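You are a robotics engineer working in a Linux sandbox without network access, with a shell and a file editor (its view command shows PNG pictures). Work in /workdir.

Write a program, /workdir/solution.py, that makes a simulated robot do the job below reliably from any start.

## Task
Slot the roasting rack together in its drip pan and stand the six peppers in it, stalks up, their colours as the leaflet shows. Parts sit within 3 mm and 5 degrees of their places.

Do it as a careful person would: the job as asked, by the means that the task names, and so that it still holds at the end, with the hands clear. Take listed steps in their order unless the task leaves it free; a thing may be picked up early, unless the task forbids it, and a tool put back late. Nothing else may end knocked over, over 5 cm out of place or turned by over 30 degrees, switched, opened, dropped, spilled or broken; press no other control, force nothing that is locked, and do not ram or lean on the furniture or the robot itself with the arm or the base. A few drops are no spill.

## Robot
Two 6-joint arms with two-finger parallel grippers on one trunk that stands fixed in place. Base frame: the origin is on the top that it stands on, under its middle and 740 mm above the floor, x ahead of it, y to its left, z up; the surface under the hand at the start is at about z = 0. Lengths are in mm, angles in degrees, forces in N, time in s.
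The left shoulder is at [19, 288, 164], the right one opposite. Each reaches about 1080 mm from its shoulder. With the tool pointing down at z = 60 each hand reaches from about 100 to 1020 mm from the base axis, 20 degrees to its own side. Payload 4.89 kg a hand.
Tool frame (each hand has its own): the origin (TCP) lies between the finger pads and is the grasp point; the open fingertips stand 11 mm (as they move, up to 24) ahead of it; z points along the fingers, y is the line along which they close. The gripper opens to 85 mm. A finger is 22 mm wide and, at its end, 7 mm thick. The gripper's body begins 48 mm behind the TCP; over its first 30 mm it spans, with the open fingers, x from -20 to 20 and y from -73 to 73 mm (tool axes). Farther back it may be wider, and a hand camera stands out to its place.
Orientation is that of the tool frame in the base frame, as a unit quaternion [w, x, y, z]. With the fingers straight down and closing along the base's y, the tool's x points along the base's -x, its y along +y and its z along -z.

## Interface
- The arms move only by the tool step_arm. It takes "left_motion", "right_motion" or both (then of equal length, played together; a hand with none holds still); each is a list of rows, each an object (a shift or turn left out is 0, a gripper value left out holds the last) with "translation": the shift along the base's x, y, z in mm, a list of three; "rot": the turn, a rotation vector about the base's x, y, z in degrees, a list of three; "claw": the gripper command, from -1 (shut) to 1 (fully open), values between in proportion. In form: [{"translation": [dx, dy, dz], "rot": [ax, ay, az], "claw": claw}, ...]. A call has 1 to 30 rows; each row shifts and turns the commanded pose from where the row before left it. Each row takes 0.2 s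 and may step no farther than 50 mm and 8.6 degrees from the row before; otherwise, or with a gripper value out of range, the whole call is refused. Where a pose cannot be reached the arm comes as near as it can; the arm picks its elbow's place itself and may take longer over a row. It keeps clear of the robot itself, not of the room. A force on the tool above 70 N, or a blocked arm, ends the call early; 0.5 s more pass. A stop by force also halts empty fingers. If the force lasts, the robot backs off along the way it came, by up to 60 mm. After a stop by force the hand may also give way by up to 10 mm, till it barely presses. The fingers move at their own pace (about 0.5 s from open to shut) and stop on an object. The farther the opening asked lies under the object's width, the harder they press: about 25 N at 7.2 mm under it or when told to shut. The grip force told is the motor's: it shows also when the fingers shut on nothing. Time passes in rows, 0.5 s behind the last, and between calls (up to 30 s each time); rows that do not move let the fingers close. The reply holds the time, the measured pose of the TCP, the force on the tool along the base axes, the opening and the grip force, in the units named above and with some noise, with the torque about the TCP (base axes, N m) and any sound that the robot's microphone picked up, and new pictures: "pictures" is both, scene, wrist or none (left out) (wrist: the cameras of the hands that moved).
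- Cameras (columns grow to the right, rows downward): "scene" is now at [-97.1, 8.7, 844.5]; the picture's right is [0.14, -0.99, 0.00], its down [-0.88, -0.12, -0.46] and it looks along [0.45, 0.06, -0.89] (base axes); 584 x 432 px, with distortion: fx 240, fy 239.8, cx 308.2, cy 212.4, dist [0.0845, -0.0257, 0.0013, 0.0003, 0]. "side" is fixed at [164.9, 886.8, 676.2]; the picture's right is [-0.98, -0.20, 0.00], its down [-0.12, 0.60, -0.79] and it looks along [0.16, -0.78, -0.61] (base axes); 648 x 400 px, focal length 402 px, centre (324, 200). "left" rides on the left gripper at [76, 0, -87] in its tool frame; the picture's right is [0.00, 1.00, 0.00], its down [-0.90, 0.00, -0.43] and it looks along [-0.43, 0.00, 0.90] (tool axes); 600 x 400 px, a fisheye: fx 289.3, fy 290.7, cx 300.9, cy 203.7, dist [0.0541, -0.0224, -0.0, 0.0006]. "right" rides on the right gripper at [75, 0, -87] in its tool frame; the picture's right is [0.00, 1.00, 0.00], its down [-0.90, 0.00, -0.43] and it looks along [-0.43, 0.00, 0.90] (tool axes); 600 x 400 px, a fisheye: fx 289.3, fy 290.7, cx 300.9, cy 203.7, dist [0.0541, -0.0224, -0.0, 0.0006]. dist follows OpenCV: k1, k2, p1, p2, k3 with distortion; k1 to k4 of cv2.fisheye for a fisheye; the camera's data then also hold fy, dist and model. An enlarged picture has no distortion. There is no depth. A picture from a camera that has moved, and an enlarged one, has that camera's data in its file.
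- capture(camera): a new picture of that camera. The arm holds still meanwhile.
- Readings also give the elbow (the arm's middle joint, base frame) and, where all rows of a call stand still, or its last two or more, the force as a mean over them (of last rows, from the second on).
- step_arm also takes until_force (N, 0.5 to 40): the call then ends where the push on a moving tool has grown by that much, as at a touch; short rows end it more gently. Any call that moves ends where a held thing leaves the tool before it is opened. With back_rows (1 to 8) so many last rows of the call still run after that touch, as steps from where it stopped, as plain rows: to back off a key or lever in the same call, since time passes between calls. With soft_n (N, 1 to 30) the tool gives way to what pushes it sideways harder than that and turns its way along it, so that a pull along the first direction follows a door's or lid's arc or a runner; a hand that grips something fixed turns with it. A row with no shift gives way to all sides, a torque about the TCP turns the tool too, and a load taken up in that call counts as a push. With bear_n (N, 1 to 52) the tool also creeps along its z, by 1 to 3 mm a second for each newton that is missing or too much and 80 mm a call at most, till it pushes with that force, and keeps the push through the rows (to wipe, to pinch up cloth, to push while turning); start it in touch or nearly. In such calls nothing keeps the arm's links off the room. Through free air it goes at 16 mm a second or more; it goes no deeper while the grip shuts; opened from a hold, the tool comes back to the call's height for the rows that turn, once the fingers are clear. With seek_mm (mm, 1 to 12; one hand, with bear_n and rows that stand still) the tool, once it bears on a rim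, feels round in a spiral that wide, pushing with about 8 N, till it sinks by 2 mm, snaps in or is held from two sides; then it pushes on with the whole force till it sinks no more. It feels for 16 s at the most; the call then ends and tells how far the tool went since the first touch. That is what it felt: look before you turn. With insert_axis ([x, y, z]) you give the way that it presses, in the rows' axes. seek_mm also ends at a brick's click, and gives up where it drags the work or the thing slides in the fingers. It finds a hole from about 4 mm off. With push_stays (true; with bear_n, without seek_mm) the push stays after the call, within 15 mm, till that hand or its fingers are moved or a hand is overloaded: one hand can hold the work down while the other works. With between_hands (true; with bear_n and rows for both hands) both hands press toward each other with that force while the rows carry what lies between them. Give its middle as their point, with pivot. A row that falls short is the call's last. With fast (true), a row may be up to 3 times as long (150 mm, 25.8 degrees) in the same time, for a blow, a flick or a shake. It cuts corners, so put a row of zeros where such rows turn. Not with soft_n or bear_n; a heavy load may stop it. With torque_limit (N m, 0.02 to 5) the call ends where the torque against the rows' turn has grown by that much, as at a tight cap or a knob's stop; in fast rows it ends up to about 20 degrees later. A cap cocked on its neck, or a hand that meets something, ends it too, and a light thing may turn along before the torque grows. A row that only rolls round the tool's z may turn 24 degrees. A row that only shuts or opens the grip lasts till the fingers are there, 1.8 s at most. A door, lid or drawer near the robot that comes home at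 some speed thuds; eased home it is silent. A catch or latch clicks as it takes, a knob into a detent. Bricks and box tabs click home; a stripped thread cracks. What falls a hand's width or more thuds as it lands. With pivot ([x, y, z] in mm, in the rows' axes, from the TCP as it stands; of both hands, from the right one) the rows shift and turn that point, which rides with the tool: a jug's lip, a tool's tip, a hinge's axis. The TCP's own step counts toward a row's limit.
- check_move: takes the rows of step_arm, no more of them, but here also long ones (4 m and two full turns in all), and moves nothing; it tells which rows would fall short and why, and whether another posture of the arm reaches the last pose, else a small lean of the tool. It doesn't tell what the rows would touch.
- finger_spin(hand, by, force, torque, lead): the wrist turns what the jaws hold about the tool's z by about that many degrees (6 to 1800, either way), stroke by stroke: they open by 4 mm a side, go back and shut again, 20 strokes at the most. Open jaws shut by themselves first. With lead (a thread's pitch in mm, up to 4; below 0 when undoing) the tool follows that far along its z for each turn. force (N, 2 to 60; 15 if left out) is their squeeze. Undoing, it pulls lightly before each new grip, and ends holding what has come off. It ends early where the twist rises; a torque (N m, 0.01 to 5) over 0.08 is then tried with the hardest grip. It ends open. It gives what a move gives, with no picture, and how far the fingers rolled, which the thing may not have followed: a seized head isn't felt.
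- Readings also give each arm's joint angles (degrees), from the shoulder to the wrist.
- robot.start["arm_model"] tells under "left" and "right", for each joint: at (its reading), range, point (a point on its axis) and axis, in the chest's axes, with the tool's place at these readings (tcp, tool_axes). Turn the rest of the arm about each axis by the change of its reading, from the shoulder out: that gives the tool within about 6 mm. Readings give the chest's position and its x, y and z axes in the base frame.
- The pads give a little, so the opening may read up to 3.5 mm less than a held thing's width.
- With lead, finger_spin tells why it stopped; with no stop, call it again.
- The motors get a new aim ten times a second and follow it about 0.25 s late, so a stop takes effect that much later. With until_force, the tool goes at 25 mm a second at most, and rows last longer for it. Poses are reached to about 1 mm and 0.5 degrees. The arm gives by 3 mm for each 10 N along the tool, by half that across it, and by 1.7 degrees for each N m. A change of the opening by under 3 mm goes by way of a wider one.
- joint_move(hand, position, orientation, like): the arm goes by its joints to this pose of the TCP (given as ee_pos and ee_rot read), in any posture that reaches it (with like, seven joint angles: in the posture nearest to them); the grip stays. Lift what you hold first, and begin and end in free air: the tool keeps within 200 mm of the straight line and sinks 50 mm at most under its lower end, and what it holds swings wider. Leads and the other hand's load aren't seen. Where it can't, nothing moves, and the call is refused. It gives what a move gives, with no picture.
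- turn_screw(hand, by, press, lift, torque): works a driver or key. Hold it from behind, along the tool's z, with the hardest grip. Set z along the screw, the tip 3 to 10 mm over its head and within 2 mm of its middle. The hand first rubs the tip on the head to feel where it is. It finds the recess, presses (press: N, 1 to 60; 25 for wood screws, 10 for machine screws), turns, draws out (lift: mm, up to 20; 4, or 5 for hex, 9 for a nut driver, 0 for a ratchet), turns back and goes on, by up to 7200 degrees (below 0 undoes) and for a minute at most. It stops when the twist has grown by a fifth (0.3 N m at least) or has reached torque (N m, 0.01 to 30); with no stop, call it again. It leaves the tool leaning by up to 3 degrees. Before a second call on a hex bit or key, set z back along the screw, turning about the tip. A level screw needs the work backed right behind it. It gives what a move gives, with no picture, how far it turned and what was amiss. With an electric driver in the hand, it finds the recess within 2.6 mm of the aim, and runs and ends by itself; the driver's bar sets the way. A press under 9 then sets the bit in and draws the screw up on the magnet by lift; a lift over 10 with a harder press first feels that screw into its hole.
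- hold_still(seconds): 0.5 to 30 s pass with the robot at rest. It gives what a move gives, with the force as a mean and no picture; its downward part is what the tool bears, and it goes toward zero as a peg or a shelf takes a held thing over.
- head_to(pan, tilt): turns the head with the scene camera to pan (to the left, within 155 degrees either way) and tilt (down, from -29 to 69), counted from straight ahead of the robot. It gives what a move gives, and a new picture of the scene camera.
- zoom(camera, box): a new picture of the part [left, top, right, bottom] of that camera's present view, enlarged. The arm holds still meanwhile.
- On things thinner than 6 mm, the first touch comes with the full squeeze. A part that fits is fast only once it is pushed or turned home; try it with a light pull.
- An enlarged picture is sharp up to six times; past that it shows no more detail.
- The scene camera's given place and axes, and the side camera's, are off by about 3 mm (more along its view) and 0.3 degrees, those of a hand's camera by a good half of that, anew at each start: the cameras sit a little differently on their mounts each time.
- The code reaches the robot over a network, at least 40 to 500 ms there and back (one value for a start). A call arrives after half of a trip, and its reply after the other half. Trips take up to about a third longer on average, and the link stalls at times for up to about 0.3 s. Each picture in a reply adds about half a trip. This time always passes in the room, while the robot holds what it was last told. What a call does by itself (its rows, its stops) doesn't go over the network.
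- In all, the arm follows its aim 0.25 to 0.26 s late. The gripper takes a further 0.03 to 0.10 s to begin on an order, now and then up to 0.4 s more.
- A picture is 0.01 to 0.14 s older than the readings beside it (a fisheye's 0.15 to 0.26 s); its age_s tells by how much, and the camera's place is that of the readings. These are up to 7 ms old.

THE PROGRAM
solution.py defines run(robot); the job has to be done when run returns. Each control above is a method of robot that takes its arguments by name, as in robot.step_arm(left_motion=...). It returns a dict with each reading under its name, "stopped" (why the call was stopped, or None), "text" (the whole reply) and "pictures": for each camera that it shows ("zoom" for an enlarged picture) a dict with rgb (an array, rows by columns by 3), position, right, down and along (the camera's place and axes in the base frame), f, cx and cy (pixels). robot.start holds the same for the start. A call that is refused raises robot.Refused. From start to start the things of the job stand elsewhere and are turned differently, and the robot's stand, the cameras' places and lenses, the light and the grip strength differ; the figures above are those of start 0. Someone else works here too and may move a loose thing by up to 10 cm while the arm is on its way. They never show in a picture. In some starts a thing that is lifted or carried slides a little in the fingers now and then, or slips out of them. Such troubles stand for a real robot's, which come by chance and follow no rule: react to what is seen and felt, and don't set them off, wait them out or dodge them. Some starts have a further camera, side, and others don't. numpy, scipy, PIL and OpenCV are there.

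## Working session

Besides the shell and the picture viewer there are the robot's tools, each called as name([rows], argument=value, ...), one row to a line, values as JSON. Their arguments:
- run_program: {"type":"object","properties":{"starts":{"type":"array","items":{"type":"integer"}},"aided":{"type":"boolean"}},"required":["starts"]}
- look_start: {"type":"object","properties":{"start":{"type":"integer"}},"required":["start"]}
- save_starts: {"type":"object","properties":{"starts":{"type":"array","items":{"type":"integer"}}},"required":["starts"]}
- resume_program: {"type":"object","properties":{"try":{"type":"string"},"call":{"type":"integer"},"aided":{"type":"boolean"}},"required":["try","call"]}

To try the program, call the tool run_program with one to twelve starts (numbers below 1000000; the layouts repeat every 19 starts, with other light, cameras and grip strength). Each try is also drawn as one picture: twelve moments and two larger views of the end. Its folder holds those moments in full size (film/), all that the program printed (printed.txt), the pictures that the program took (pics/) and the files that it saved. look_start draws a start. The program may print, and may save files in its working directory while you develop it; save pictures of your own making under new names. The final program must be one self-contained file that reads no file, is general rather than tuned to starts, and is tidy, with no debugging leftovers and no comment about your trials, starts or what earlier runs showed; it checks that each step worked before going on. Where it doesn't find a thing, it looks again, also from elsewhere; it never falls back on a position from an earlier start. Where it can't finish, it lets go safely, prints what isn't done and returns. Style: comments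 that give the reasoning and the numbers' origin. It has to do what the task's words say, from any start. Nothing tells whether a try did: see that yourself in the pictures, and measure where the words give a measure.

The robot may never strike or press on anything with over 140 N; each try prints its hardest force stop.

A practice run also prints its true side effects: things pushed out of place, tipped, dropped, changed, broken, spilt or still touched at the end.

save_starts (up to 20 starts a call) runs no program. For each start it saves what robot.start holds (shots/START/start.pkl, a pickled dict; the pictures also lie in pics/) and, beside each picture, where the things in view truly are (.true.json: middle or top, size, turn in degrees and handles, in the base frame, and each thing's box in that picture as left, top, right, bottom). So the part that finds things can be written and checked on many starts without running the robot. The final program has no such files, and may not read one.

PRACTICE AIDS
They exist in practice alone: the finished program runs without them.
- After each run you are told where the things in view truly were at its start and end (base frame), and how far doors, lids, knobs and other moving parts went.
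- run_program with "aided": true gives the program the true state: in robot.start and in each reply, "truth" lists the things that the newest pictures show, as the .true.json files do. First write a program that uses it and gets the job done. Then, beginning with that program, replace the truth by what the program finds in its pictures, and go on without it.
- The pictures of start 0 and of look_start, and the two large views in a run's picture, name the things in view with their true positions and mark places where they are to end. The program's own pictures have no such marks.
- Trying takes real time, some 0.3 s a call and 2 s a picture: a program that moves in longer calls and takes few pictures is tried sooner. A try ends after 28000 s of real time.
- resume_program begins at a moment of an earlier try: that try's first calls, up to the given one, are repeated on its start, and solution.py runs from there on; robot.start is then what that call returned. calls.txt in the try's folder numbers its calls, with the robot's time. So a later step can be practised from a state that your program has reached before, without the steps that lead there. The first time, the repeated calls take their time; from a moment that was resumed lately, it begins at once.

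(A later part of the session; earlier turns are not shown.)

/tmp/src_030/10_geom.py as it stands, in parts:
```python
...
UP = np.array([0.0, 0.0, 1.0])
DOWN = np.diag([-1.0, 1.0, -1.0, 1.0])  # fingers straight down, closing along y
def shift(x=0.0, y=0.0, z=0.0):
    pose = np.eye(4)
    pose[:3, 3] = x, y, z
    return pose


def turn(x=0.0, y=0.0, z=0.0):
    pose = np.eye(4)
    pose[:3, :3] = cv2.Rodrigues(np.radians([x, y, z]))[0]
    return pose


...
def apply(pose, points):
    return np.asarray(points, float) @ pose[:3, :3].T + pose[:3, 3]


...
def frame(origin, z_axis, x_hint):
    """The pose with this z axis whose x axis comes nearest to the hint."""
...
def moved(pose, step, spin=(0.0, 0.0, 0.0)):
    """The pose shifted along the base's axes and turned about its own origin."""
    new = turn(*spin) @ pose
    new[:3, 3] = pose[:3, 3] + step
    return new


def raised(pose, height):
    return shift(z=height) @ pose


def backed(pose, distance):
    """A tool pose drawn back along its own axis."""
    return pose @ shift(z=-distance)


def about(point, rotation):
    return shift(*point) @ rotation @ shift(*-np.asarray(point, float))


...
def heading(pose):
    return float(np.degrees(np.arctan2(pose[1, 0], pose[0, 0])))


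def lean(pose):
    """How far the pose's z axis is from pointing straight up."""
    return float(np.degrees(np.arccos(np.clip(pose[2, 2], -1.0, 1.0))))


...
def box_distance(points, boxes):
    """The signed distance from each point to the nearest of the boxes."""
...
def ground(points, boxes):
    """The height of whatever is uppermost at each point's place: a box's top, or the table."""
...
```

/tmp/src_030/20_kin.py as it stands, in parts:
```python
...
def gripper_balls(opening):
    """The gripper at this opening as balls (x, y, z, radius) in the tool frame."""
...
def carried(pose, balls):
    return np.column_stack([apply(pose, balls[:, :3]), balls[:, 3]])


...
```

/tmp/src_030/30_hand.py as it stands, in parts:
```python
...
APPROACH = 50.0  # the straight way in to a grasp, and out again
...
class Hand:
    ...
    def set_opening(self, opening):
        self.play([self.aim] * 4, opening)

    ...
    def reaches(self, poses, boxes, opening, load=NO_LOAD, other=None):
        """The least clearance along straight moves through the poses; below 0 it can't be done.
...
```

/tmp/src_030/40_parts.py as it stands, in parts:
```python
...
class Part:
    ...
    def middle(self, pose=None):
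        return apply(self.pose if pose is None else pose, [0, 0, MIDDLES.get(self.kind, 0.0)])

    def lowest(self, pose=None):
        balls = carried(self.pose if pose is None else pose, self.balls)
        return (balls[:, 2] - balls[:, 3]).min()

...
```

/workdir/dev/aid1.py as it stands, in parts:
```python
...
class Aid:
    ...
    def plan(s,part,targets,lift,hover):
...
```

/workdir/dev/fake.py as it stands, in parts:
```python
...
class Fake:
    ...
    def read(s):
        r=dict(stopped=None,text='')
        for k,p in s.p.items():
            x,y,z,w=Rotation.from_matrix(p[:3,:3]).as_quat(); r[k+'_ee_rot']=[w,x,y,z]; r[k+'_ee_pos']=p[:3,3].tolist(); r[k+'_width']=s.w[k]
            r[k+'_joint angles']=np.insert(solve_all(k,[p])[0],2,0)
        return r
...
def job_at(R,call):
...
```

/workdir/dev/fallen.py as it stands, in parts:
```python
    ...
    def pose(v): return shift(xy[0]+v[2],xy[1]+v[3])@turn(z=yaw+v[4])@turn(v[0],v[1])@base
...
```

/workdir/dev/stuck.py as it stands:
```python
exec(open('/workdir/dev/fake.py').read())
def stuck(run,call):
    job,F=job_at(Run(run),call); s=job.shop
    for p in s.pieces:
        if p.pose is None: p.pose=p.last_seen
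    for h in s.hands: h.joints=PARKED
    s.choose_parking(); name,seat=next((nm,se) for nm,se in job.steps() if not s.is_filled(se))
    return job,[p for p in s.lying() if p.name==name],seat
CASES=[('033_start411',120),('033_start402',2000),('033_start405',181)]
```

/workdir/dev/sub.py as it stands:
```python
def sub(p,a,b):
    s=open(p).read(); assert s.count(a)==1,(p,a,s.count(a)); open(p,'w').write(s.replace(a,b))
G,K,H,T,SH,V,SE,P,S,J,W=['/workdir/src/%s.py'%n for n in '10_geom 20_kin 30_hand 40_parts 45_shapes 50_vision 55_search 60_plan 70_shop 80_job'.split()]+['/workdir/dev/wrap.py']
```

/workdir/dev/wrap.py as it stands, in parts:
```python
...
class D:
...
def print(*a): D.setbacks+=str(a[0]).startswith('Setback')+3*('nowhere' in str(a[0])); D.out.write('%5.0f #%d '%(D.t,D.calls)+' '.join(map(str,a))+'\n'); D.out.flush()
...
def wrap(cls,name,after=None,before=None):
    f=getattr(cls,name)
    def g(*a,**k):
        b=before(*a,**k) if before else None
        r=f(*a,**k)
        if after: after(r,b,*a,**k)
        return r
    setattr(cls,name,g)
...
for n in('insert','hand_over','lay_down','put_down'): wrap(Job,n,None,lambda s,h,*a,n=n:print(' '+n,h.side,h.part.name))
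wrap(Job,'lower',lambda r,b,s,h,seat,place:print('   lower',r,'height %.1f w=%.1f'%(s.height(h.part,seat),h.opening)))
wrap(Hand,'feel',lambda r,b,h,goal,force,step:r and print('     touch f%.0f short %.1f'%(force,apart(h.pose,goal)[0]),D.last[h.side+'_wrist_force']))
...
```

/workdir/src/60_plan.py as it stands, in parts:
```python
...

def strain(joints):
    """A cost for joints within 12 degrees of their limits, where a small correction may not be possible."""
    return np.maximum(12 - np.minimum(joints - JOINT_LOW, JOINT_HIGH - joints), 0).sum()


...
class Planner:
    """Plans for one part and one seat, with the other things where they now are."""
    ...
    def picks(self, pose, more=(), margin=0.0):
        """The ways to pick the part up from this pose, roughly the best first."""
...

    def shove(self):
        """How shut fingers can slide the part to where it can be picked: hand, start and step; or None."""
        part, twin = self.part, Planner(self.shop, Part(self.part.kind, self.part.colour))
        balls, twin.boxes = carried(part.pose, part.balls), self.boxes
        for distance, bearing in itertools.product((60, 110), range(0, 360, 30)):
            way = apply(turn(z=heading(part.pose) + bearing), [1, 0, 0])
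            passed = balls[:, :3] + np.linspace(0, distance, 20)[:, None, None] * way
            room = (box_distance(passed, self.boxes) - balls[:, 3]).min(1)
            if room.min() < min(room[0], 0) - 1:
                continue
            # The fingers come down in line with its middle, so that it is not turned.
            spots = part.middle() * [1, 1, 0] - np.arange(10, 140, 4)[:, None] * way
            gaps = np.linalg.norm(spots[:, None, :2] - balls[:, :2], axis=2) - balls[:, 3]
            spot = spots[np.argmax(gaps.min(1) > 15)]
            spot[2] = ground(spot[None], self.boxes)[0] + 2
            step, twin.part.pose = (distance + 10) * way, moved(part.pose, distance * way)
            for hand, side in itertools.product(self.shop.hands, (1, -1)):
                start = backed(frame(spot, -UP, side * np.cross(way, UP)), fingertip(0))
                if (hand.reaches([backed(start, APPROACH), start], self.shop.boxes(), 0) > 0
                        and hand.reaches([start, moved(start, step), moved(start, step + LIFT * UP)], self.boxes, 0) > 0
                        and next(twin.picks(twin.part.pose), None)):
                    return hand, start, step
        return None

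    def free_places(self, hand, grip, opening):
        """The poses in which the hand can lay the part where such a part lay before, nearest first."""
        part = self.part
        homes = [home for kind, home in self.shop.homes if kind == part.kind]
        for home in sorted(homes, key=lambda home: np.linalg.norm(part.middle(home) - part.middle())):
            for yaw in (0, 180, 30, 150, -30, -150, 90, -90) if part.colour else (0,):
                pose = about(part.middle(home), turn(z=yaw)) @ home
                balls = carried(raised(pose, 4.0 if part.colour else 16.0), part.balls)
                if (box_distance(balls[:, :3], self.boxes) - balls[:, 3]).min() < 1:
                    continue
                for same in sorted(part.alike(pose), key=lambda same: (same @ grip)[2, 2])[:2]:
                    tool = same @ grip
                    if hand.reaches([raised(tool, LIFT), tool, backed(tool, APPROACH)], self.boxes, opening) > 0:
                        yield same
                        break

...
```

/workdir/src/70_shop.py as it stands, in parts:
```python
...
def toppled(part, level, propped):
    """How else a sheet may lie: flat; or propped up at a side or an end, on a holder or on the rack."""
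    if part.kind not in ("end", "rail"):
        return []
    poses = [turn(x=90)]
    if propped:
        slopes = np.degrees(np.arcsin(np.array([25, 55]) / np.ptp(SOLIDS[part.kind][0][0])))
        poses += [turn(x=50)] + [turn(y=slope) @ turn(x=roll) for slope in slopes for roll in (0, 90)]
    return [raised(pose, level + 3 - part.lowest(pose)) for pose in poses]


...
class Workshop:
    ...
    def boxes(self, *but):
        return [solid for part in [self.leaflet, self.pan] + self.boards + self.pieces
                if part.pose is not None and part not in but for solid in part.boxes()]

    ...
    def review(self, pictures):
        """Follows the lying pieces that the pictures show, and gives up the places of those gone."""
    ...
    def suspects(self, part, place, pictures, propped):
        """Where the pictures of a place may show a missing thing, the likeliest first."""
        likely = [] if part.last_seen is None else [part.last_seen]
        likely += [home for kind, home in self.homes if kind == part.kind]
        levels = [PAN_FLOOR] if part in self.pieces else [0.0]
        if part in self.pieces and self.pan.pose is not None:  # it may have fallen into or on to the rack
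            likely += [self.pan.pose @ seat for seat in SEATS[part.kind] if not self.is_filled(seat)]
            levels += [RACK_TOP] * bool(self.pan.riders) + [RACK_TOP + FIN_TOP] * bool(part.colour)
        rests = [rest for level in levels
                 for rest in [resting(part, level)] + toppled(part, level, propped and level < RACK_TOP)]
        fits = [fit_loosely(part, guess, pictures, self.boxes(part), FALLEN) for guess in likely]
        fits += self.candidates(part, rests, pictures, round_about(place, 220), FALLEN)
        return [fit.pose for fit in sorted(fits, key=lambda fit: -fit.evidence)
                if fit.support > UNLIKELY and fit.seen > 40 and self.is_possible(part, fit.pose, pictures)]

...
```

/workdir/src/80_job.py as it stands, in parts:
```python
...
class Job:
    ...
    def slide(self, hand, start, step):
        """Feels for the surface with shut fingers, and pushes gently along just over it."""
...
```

View /tmp/o.png

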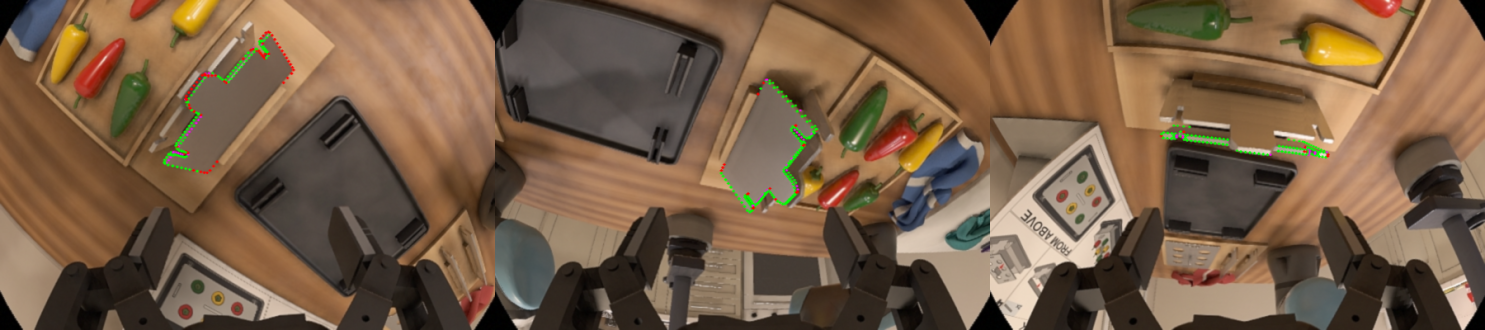

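```bash
cd /workdir; python3 - <<'E'
exec(open('dev/sub.py').read())
s=open(P).read()
a=s.index('    def shove(self)'); b=s.index('    def free_places')
s=s[:a]+'''    def shove(self):
        """How shut fingers can slide the part to where it can be picked: hand, start and step; or None."""
        part, after = self.part, Planner(self.shop, Part(self.part.kind, self.part.colour))
        balls, after.boxes = carried(part.pose, part.balls), self.boxes
        for distance, bearing in itertools.product((60, 110), range(0, 360, 30)):
            way = apply(turn(z=heading(part.pose) + bearing), [1, 0, 0])
            passed = balls[:, :3] + np.linspace(0, distance, 20)[:, None, None] * way
            room = (box_distance(passed, self.boxes) - balls[:, 3]).min(1)
            # The fingers come down in line with its middle, so that it is not turned.
            spots = part.middle() * [1, 1, 0] - np.arange(10, 140, 4)[:, None] * way
            gaps = np.linalg.norm(spots[:, None, :2] - balls[:, :2], axis=2) - balls[:, 3]
            spot = spots[np.argmax(gaps.min(1) > 15)]
            spot[2] = ground(spot[None], self.boxes)[0] + 1.5
            step, after.part.pose = (distance + 10) * way, moved(part.pose, distance * way)
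            if room.min() < min(room[0], 0) - 1 or spot[2] > part.lowest() + 5 or not any(after.picks(after.part.pose)):
                continue
            for start, hand in itertools.product(pushers(spot, way), self.shop.hands):
                end = moved(start, step)
                if (hand.reaches([backed(start, APPROACH), start], self.shop.boxes(), 0) > 0
                        and hand.reaches([start, end, backed(end, APPROACH)], self.boxes, 0) > 0):
                    return hand, start, step
        return None

'''+s[b:]
open(P,'w').write(s)
sub(P,'''def strain(joints):''','''def pushers(spot, way):
    """The poses of a shut hand with its lowest edge at the spot, the most upright first."""
    for aside, ahead, roll in itertools.product((0, 15, -15, 30, -30), (0, -20, 20), (90, 270, 0, 180)):
        tool = frame(spot, UP, way) @ turn(x=aside) @ turn(y=ahead) @ DOWN @ turn(z=roll)
        balls = carried(tool, gripper_balls(0))
        undersides = balls[:, :3] - balls[:, 3:] * UP
        yield moved(tool, spot - undersides[undersides[:, 2] < undersides[:, 2].min() + 0.1].mean(0))


def strain(joints):''')
sub(S,'''        likely += [home for kind, home in self.homes if kind == part.kind]
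''','''        homes = [home for kind, home in self.homes if kind == part.kind]
        likely += homes
        if propped and part.kind in ("end", "rail"):  # keeled over on its holder; at 37 degrees it meets the next
            likely += [raised(home, 14.0) @ turn(x=roll) for home in homes for roll in (37, -37, 100, -100)]
''')
sub(S,'''    return [raised(pose, level + 3 - part.lowest(pose)) for pose in poses]''','''    return [raised(pose, level + 5 - part.lowest(pose)) for pose in poses]''')
sub(W,"wrap(Job,'lower'","wrap(Job,'slide',None,lambda s,h,a,b:print(' slide',h.side,a[:3,3],a[:3,2]*10,b))\nwrap(Job,'lower'")
E='/workdir/dev/events.py'
open('/workdir/dev/lift.py','w').write('''
# ---- practice only: sheets let fall during or just after the lift; ends once the rails are in
D.limit=1500; D.setbacks=-6; D.rng=None; D.plan=[0,1,2,3]; D.drop=None
def _stage(job,name,seat):
    s=job.shop; k=len(s.pan.riders)
    if D.rng is None: D.rng=np.random.default_rng(int(abs(s.pan.pose[0,3])*1e4))
    if k>3: print('RAILS DONE'); raise KeyError('done')
    if k in D.plan: D.plan.remove(k); D.drop=D.rng.uniform(20,55)
wrap(Job,'advance',None,_stage)
_go=Hand.go
def go(h,goal,step=15.0):
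    if D.drop is not None and h.part and sys._getframe(1).f_code.co_name=='fetch':
        r=D.rng; z=min(D.drop,goal[2,3]-h.aim[2,3]); D.drop=None; p,a=h.part,h.asked; _go(h,raised(h.aim,z),step)
        M=shift(*(r.normal(size=2)*4))@about(p.middle(),turn(*(r.normal(size=3)*2)))
        _go(h,M@h.aim,step); print('EVENT letting fall at',p.middle())
        h.part=None; h.set_opening(24); _go(h,backed(h.aim,45 if p.kind=='end' else 15),45); h.part=p; h.set_opening(a)
    return _go(h,goal,step)
Hand.go=go
''')
E
cat > /tmp/a.py <<'E'
exec(open('/workdir/dev/stuck.py').read())
for c in CASES:
    job,parts,seat=stuck(*c); s=job.shop
    for p in parts:
        t=time.time(); sh=Planner(s,p).shove()
        print(c,p.middle(),sh and (sh[0].side,sh[1][:3,3],sh[1][:3,2],sh[2]),'%.0fs'%(time.time()-t))
        if sh: job.slide(*sh)
R=Run('033_start401'); job,F=job_at(R,170); s=job.shop; p=[q for q in s.pieces if q.pose is None][0]
ids=[i for i,l in enumerate(R.L['pics']) if l['call']>165][:3]; pics=[R.pic(i) for i in ids]; s.review(pics)
t=time.time(); S_=s.suspects(p,p.middle(p.last_seen)*[1,1,0],pics,True); print(time.time()-t,[(p.middle(q),round(lean(q))) for q in S_[:5]])
E
python3 /tmp/a.py; python3 dev/fallen.py 45 1 end,rail,pepper | tail -12
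```

```text
('033_start411', 120) [281.44 -35.24  54.04] ('left', array([367.46, -42.42,  35.42]), array([-0.  ,  0.5 , -0.87]), array([-70.  ,  -0.18,   0.  ])) 1s
('033_start411', 120) [289.87  -9.47  50.73] None 17s
('033_start402', 2000) [198.4  468.62   0.69] ('left', array([201.83, 598.37,  27.62]), array([-0.26, -0.33, -0.91]), array([ -2.8 , -69.94,   0.  ])) 1s
('033_start405', 181) [335.64   8.05  13.2 ] None 0s
11.75355577468872 [(array([287.79, -34.47,  54.9 ]), 37), (array([425.43,  74.1 ,  44.69]), 35), (array([407.99,  61.31,  69.91]), 36), (array([422.61,  36.8 ,  37.93]), 16)]
8 026_start144 pepper anyhow at [ 276. -194.   24.] pan [295. -93.] riders 9 slope x -83 z 7 2s
14 026_start149 pepper anyhow at [ 248. -130.   24.] pan [308. -10.] riders 9 slope x -83 z 7 1s
17 026_start137 pepper anyhow at [305. -37.  28.] pan [200. -41.] riders 5 slope x -76 z 14 2s
20 026_start142 pepper anyhow at [359. -85.  31.] pan [ 177. -225.] riders 7 slope x -89 z 1 1s
26 026_start138 pepper anyhow at [332.  43.  26.] pan [117.  78.] riders 5 slope x -90 z 0 4s
29 026_start139 pepper anyhow at [305. -15.  21.] pan [ 109. -116.] riders 9 slope x -74 z -16 1s
32 026_start137 pepper anyhow at [360.  28.  14.] pan [145.  23.] riders 7 slope x -83 z 7 6s
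38 026_start127 pepper anyhow at [293. -90.  32.] pan [255.  13.] riders 6 slope x -87 z -3 1s
44 026_start139 pepper anyhow at [ 281. -158.   24.] pan [  99. -260.] riders 8 slope x -83 z 7 4s
end {'indirect': 6, 'direct': 9}
rail {'indirect': 13, 'direct': 2}
pepper {'anyhow': 9, 'indirect': 2, 'direct': 4}
```

```bash
cd /workdir; ls; ls dev src; wc -l src/*.py; cat dev/build.sh; cat dev/lift.py; cat dev/sum.sh
```

```text
all.txt
dev
pics
runs
shots
solution.py
src
start0
dev:
aid1.py
aid2.py
base0.py
build.sh
check.py
drops.py
ev.py
events.py
fake.py
fallen.py
fitself.py
jumps.py
kin0.py
lift.py
look1.py
mont.py
mounts.pkl
mv.py
offs.py
probe2.py
rect.py
rp.py
show.py
sim.py
slip.py
smoke.py
smoke0.py
stuck.py
sub.py
sum.sh
t1.py
t10.py
t2.py
t3.py
t4.py
t5.py
t6.py
t7.py
t8.py
t9.py
t_kin.py
t_pep.py
t_plan.py
t_rail.py
t_reach.py
trace.py
truth.py
vis.py
wrap.py

src:
10_geom.py
20_kin.py
30_hand.py
40_parts.py
45_shapes.py
50_vision.py
55_search.py
60_plan.py
70_shop.py
80_job.py
   160 src/10_geom.py
   290 src/20_kin.py
   238 src/30_hand.py
   120 src/40_parts.py
   147 src/45_shapes.py
   277 src/50_vision.py
   112 src/55_search.py
   346 src/60_plan.py
   404 src/70_shop.py
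   318 src/80_job.py
  2412 total
#!/bin/bash
# build.sh [run call]  -> solution.py with the logging wrapper (and a saved state to resume from)
cd /workdir; cat src/[0-9]*.py dev/wrap.py > solution.py
if [ -n "$1" ]; then python3 - "$1" "$2" <<'P'
import pickle,sys,glob,base64
L=pickle.load(open(glob.glob(f'/workdir/runs/{sys.argv[1]}*/log.pkl')[0],'rb'))
st=[s for s in L['states'] if s['call']<=int(sys.argv[2])][-1]; print('resume at call',st['call'])
open('/workdir/solution.py','a').write("import base64\nRESUME=pickle.loads(base64.b64decode(%r))\n"%base64.b64encode(pickle.dumps(dict(state=st))))
P
fi
python3 -c "exec(open('/workdir/solution.py').read())"

# ---- practice only: sheets let fall during or just after the lift; ends once the rails are in
D.limit=1500; D.setbacks=-6; D.rng=None; D.plan=[0,1,2,3]; D.drop=None
def _stage(job,name,seat):
    s=job.shop; k=len(s.pan.riders)
    if D.rng is None: D.rng=np.random.default_rng(int(abs(s.pan.pose[0,3])*1e4))
    if k>3: print('RAILS DONE'); raise KeyError('done')
    if k in D.plan: D.plan.remove(k); D.drop=D.rng.uniform(20,55)
wrap(Job,'advance',None,_stage)
_go=Hand.go
def go(h,goal,step=15.0):
    if D.drop is not None and h.part and sys._getframe(1).f_code.co_name=='fetch':
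        r=D.rng; z=min(D.drop,goal[2,3]-h.aim[2,3]); D.drop=None; p,a=h.part,h.asked; _go(h,raised(h.aim,z),step)
        M=shift(*(r.normal(size=2)*4))@about(p.middle(),turn(*(r.normal(size=3)*2)))
        _go(h,M@h.aim,step); print('EVENT letting fall at',p.middle())
        h.part=None; h.set_opening(24); _go(h,backed(h.aim,45 if p.kind=='end' else 15),45); h.part=p; h.set_opening(a)
    return _go(h,goal,step)
Hand.go=go
#!/bin/bash
# summary of a batch
for d in /workdir/runs/$1_start*; do echo "== $(basename $d) $(tail -1 $d/log.txt)"; grep "Setback\|FINAL\|CRASH\|Error\|SOUND\|STOP\|CHECK\|Not in\|last look\|nowhere" $d/log.txt | sed -E 's/end\[[^]]*\]\/0 |rail\[[^]]*\]\/0 |hole\[[^]]*\]\/0 //g; s/  +/ /g' | cut -c1-${2:-170}; done
```

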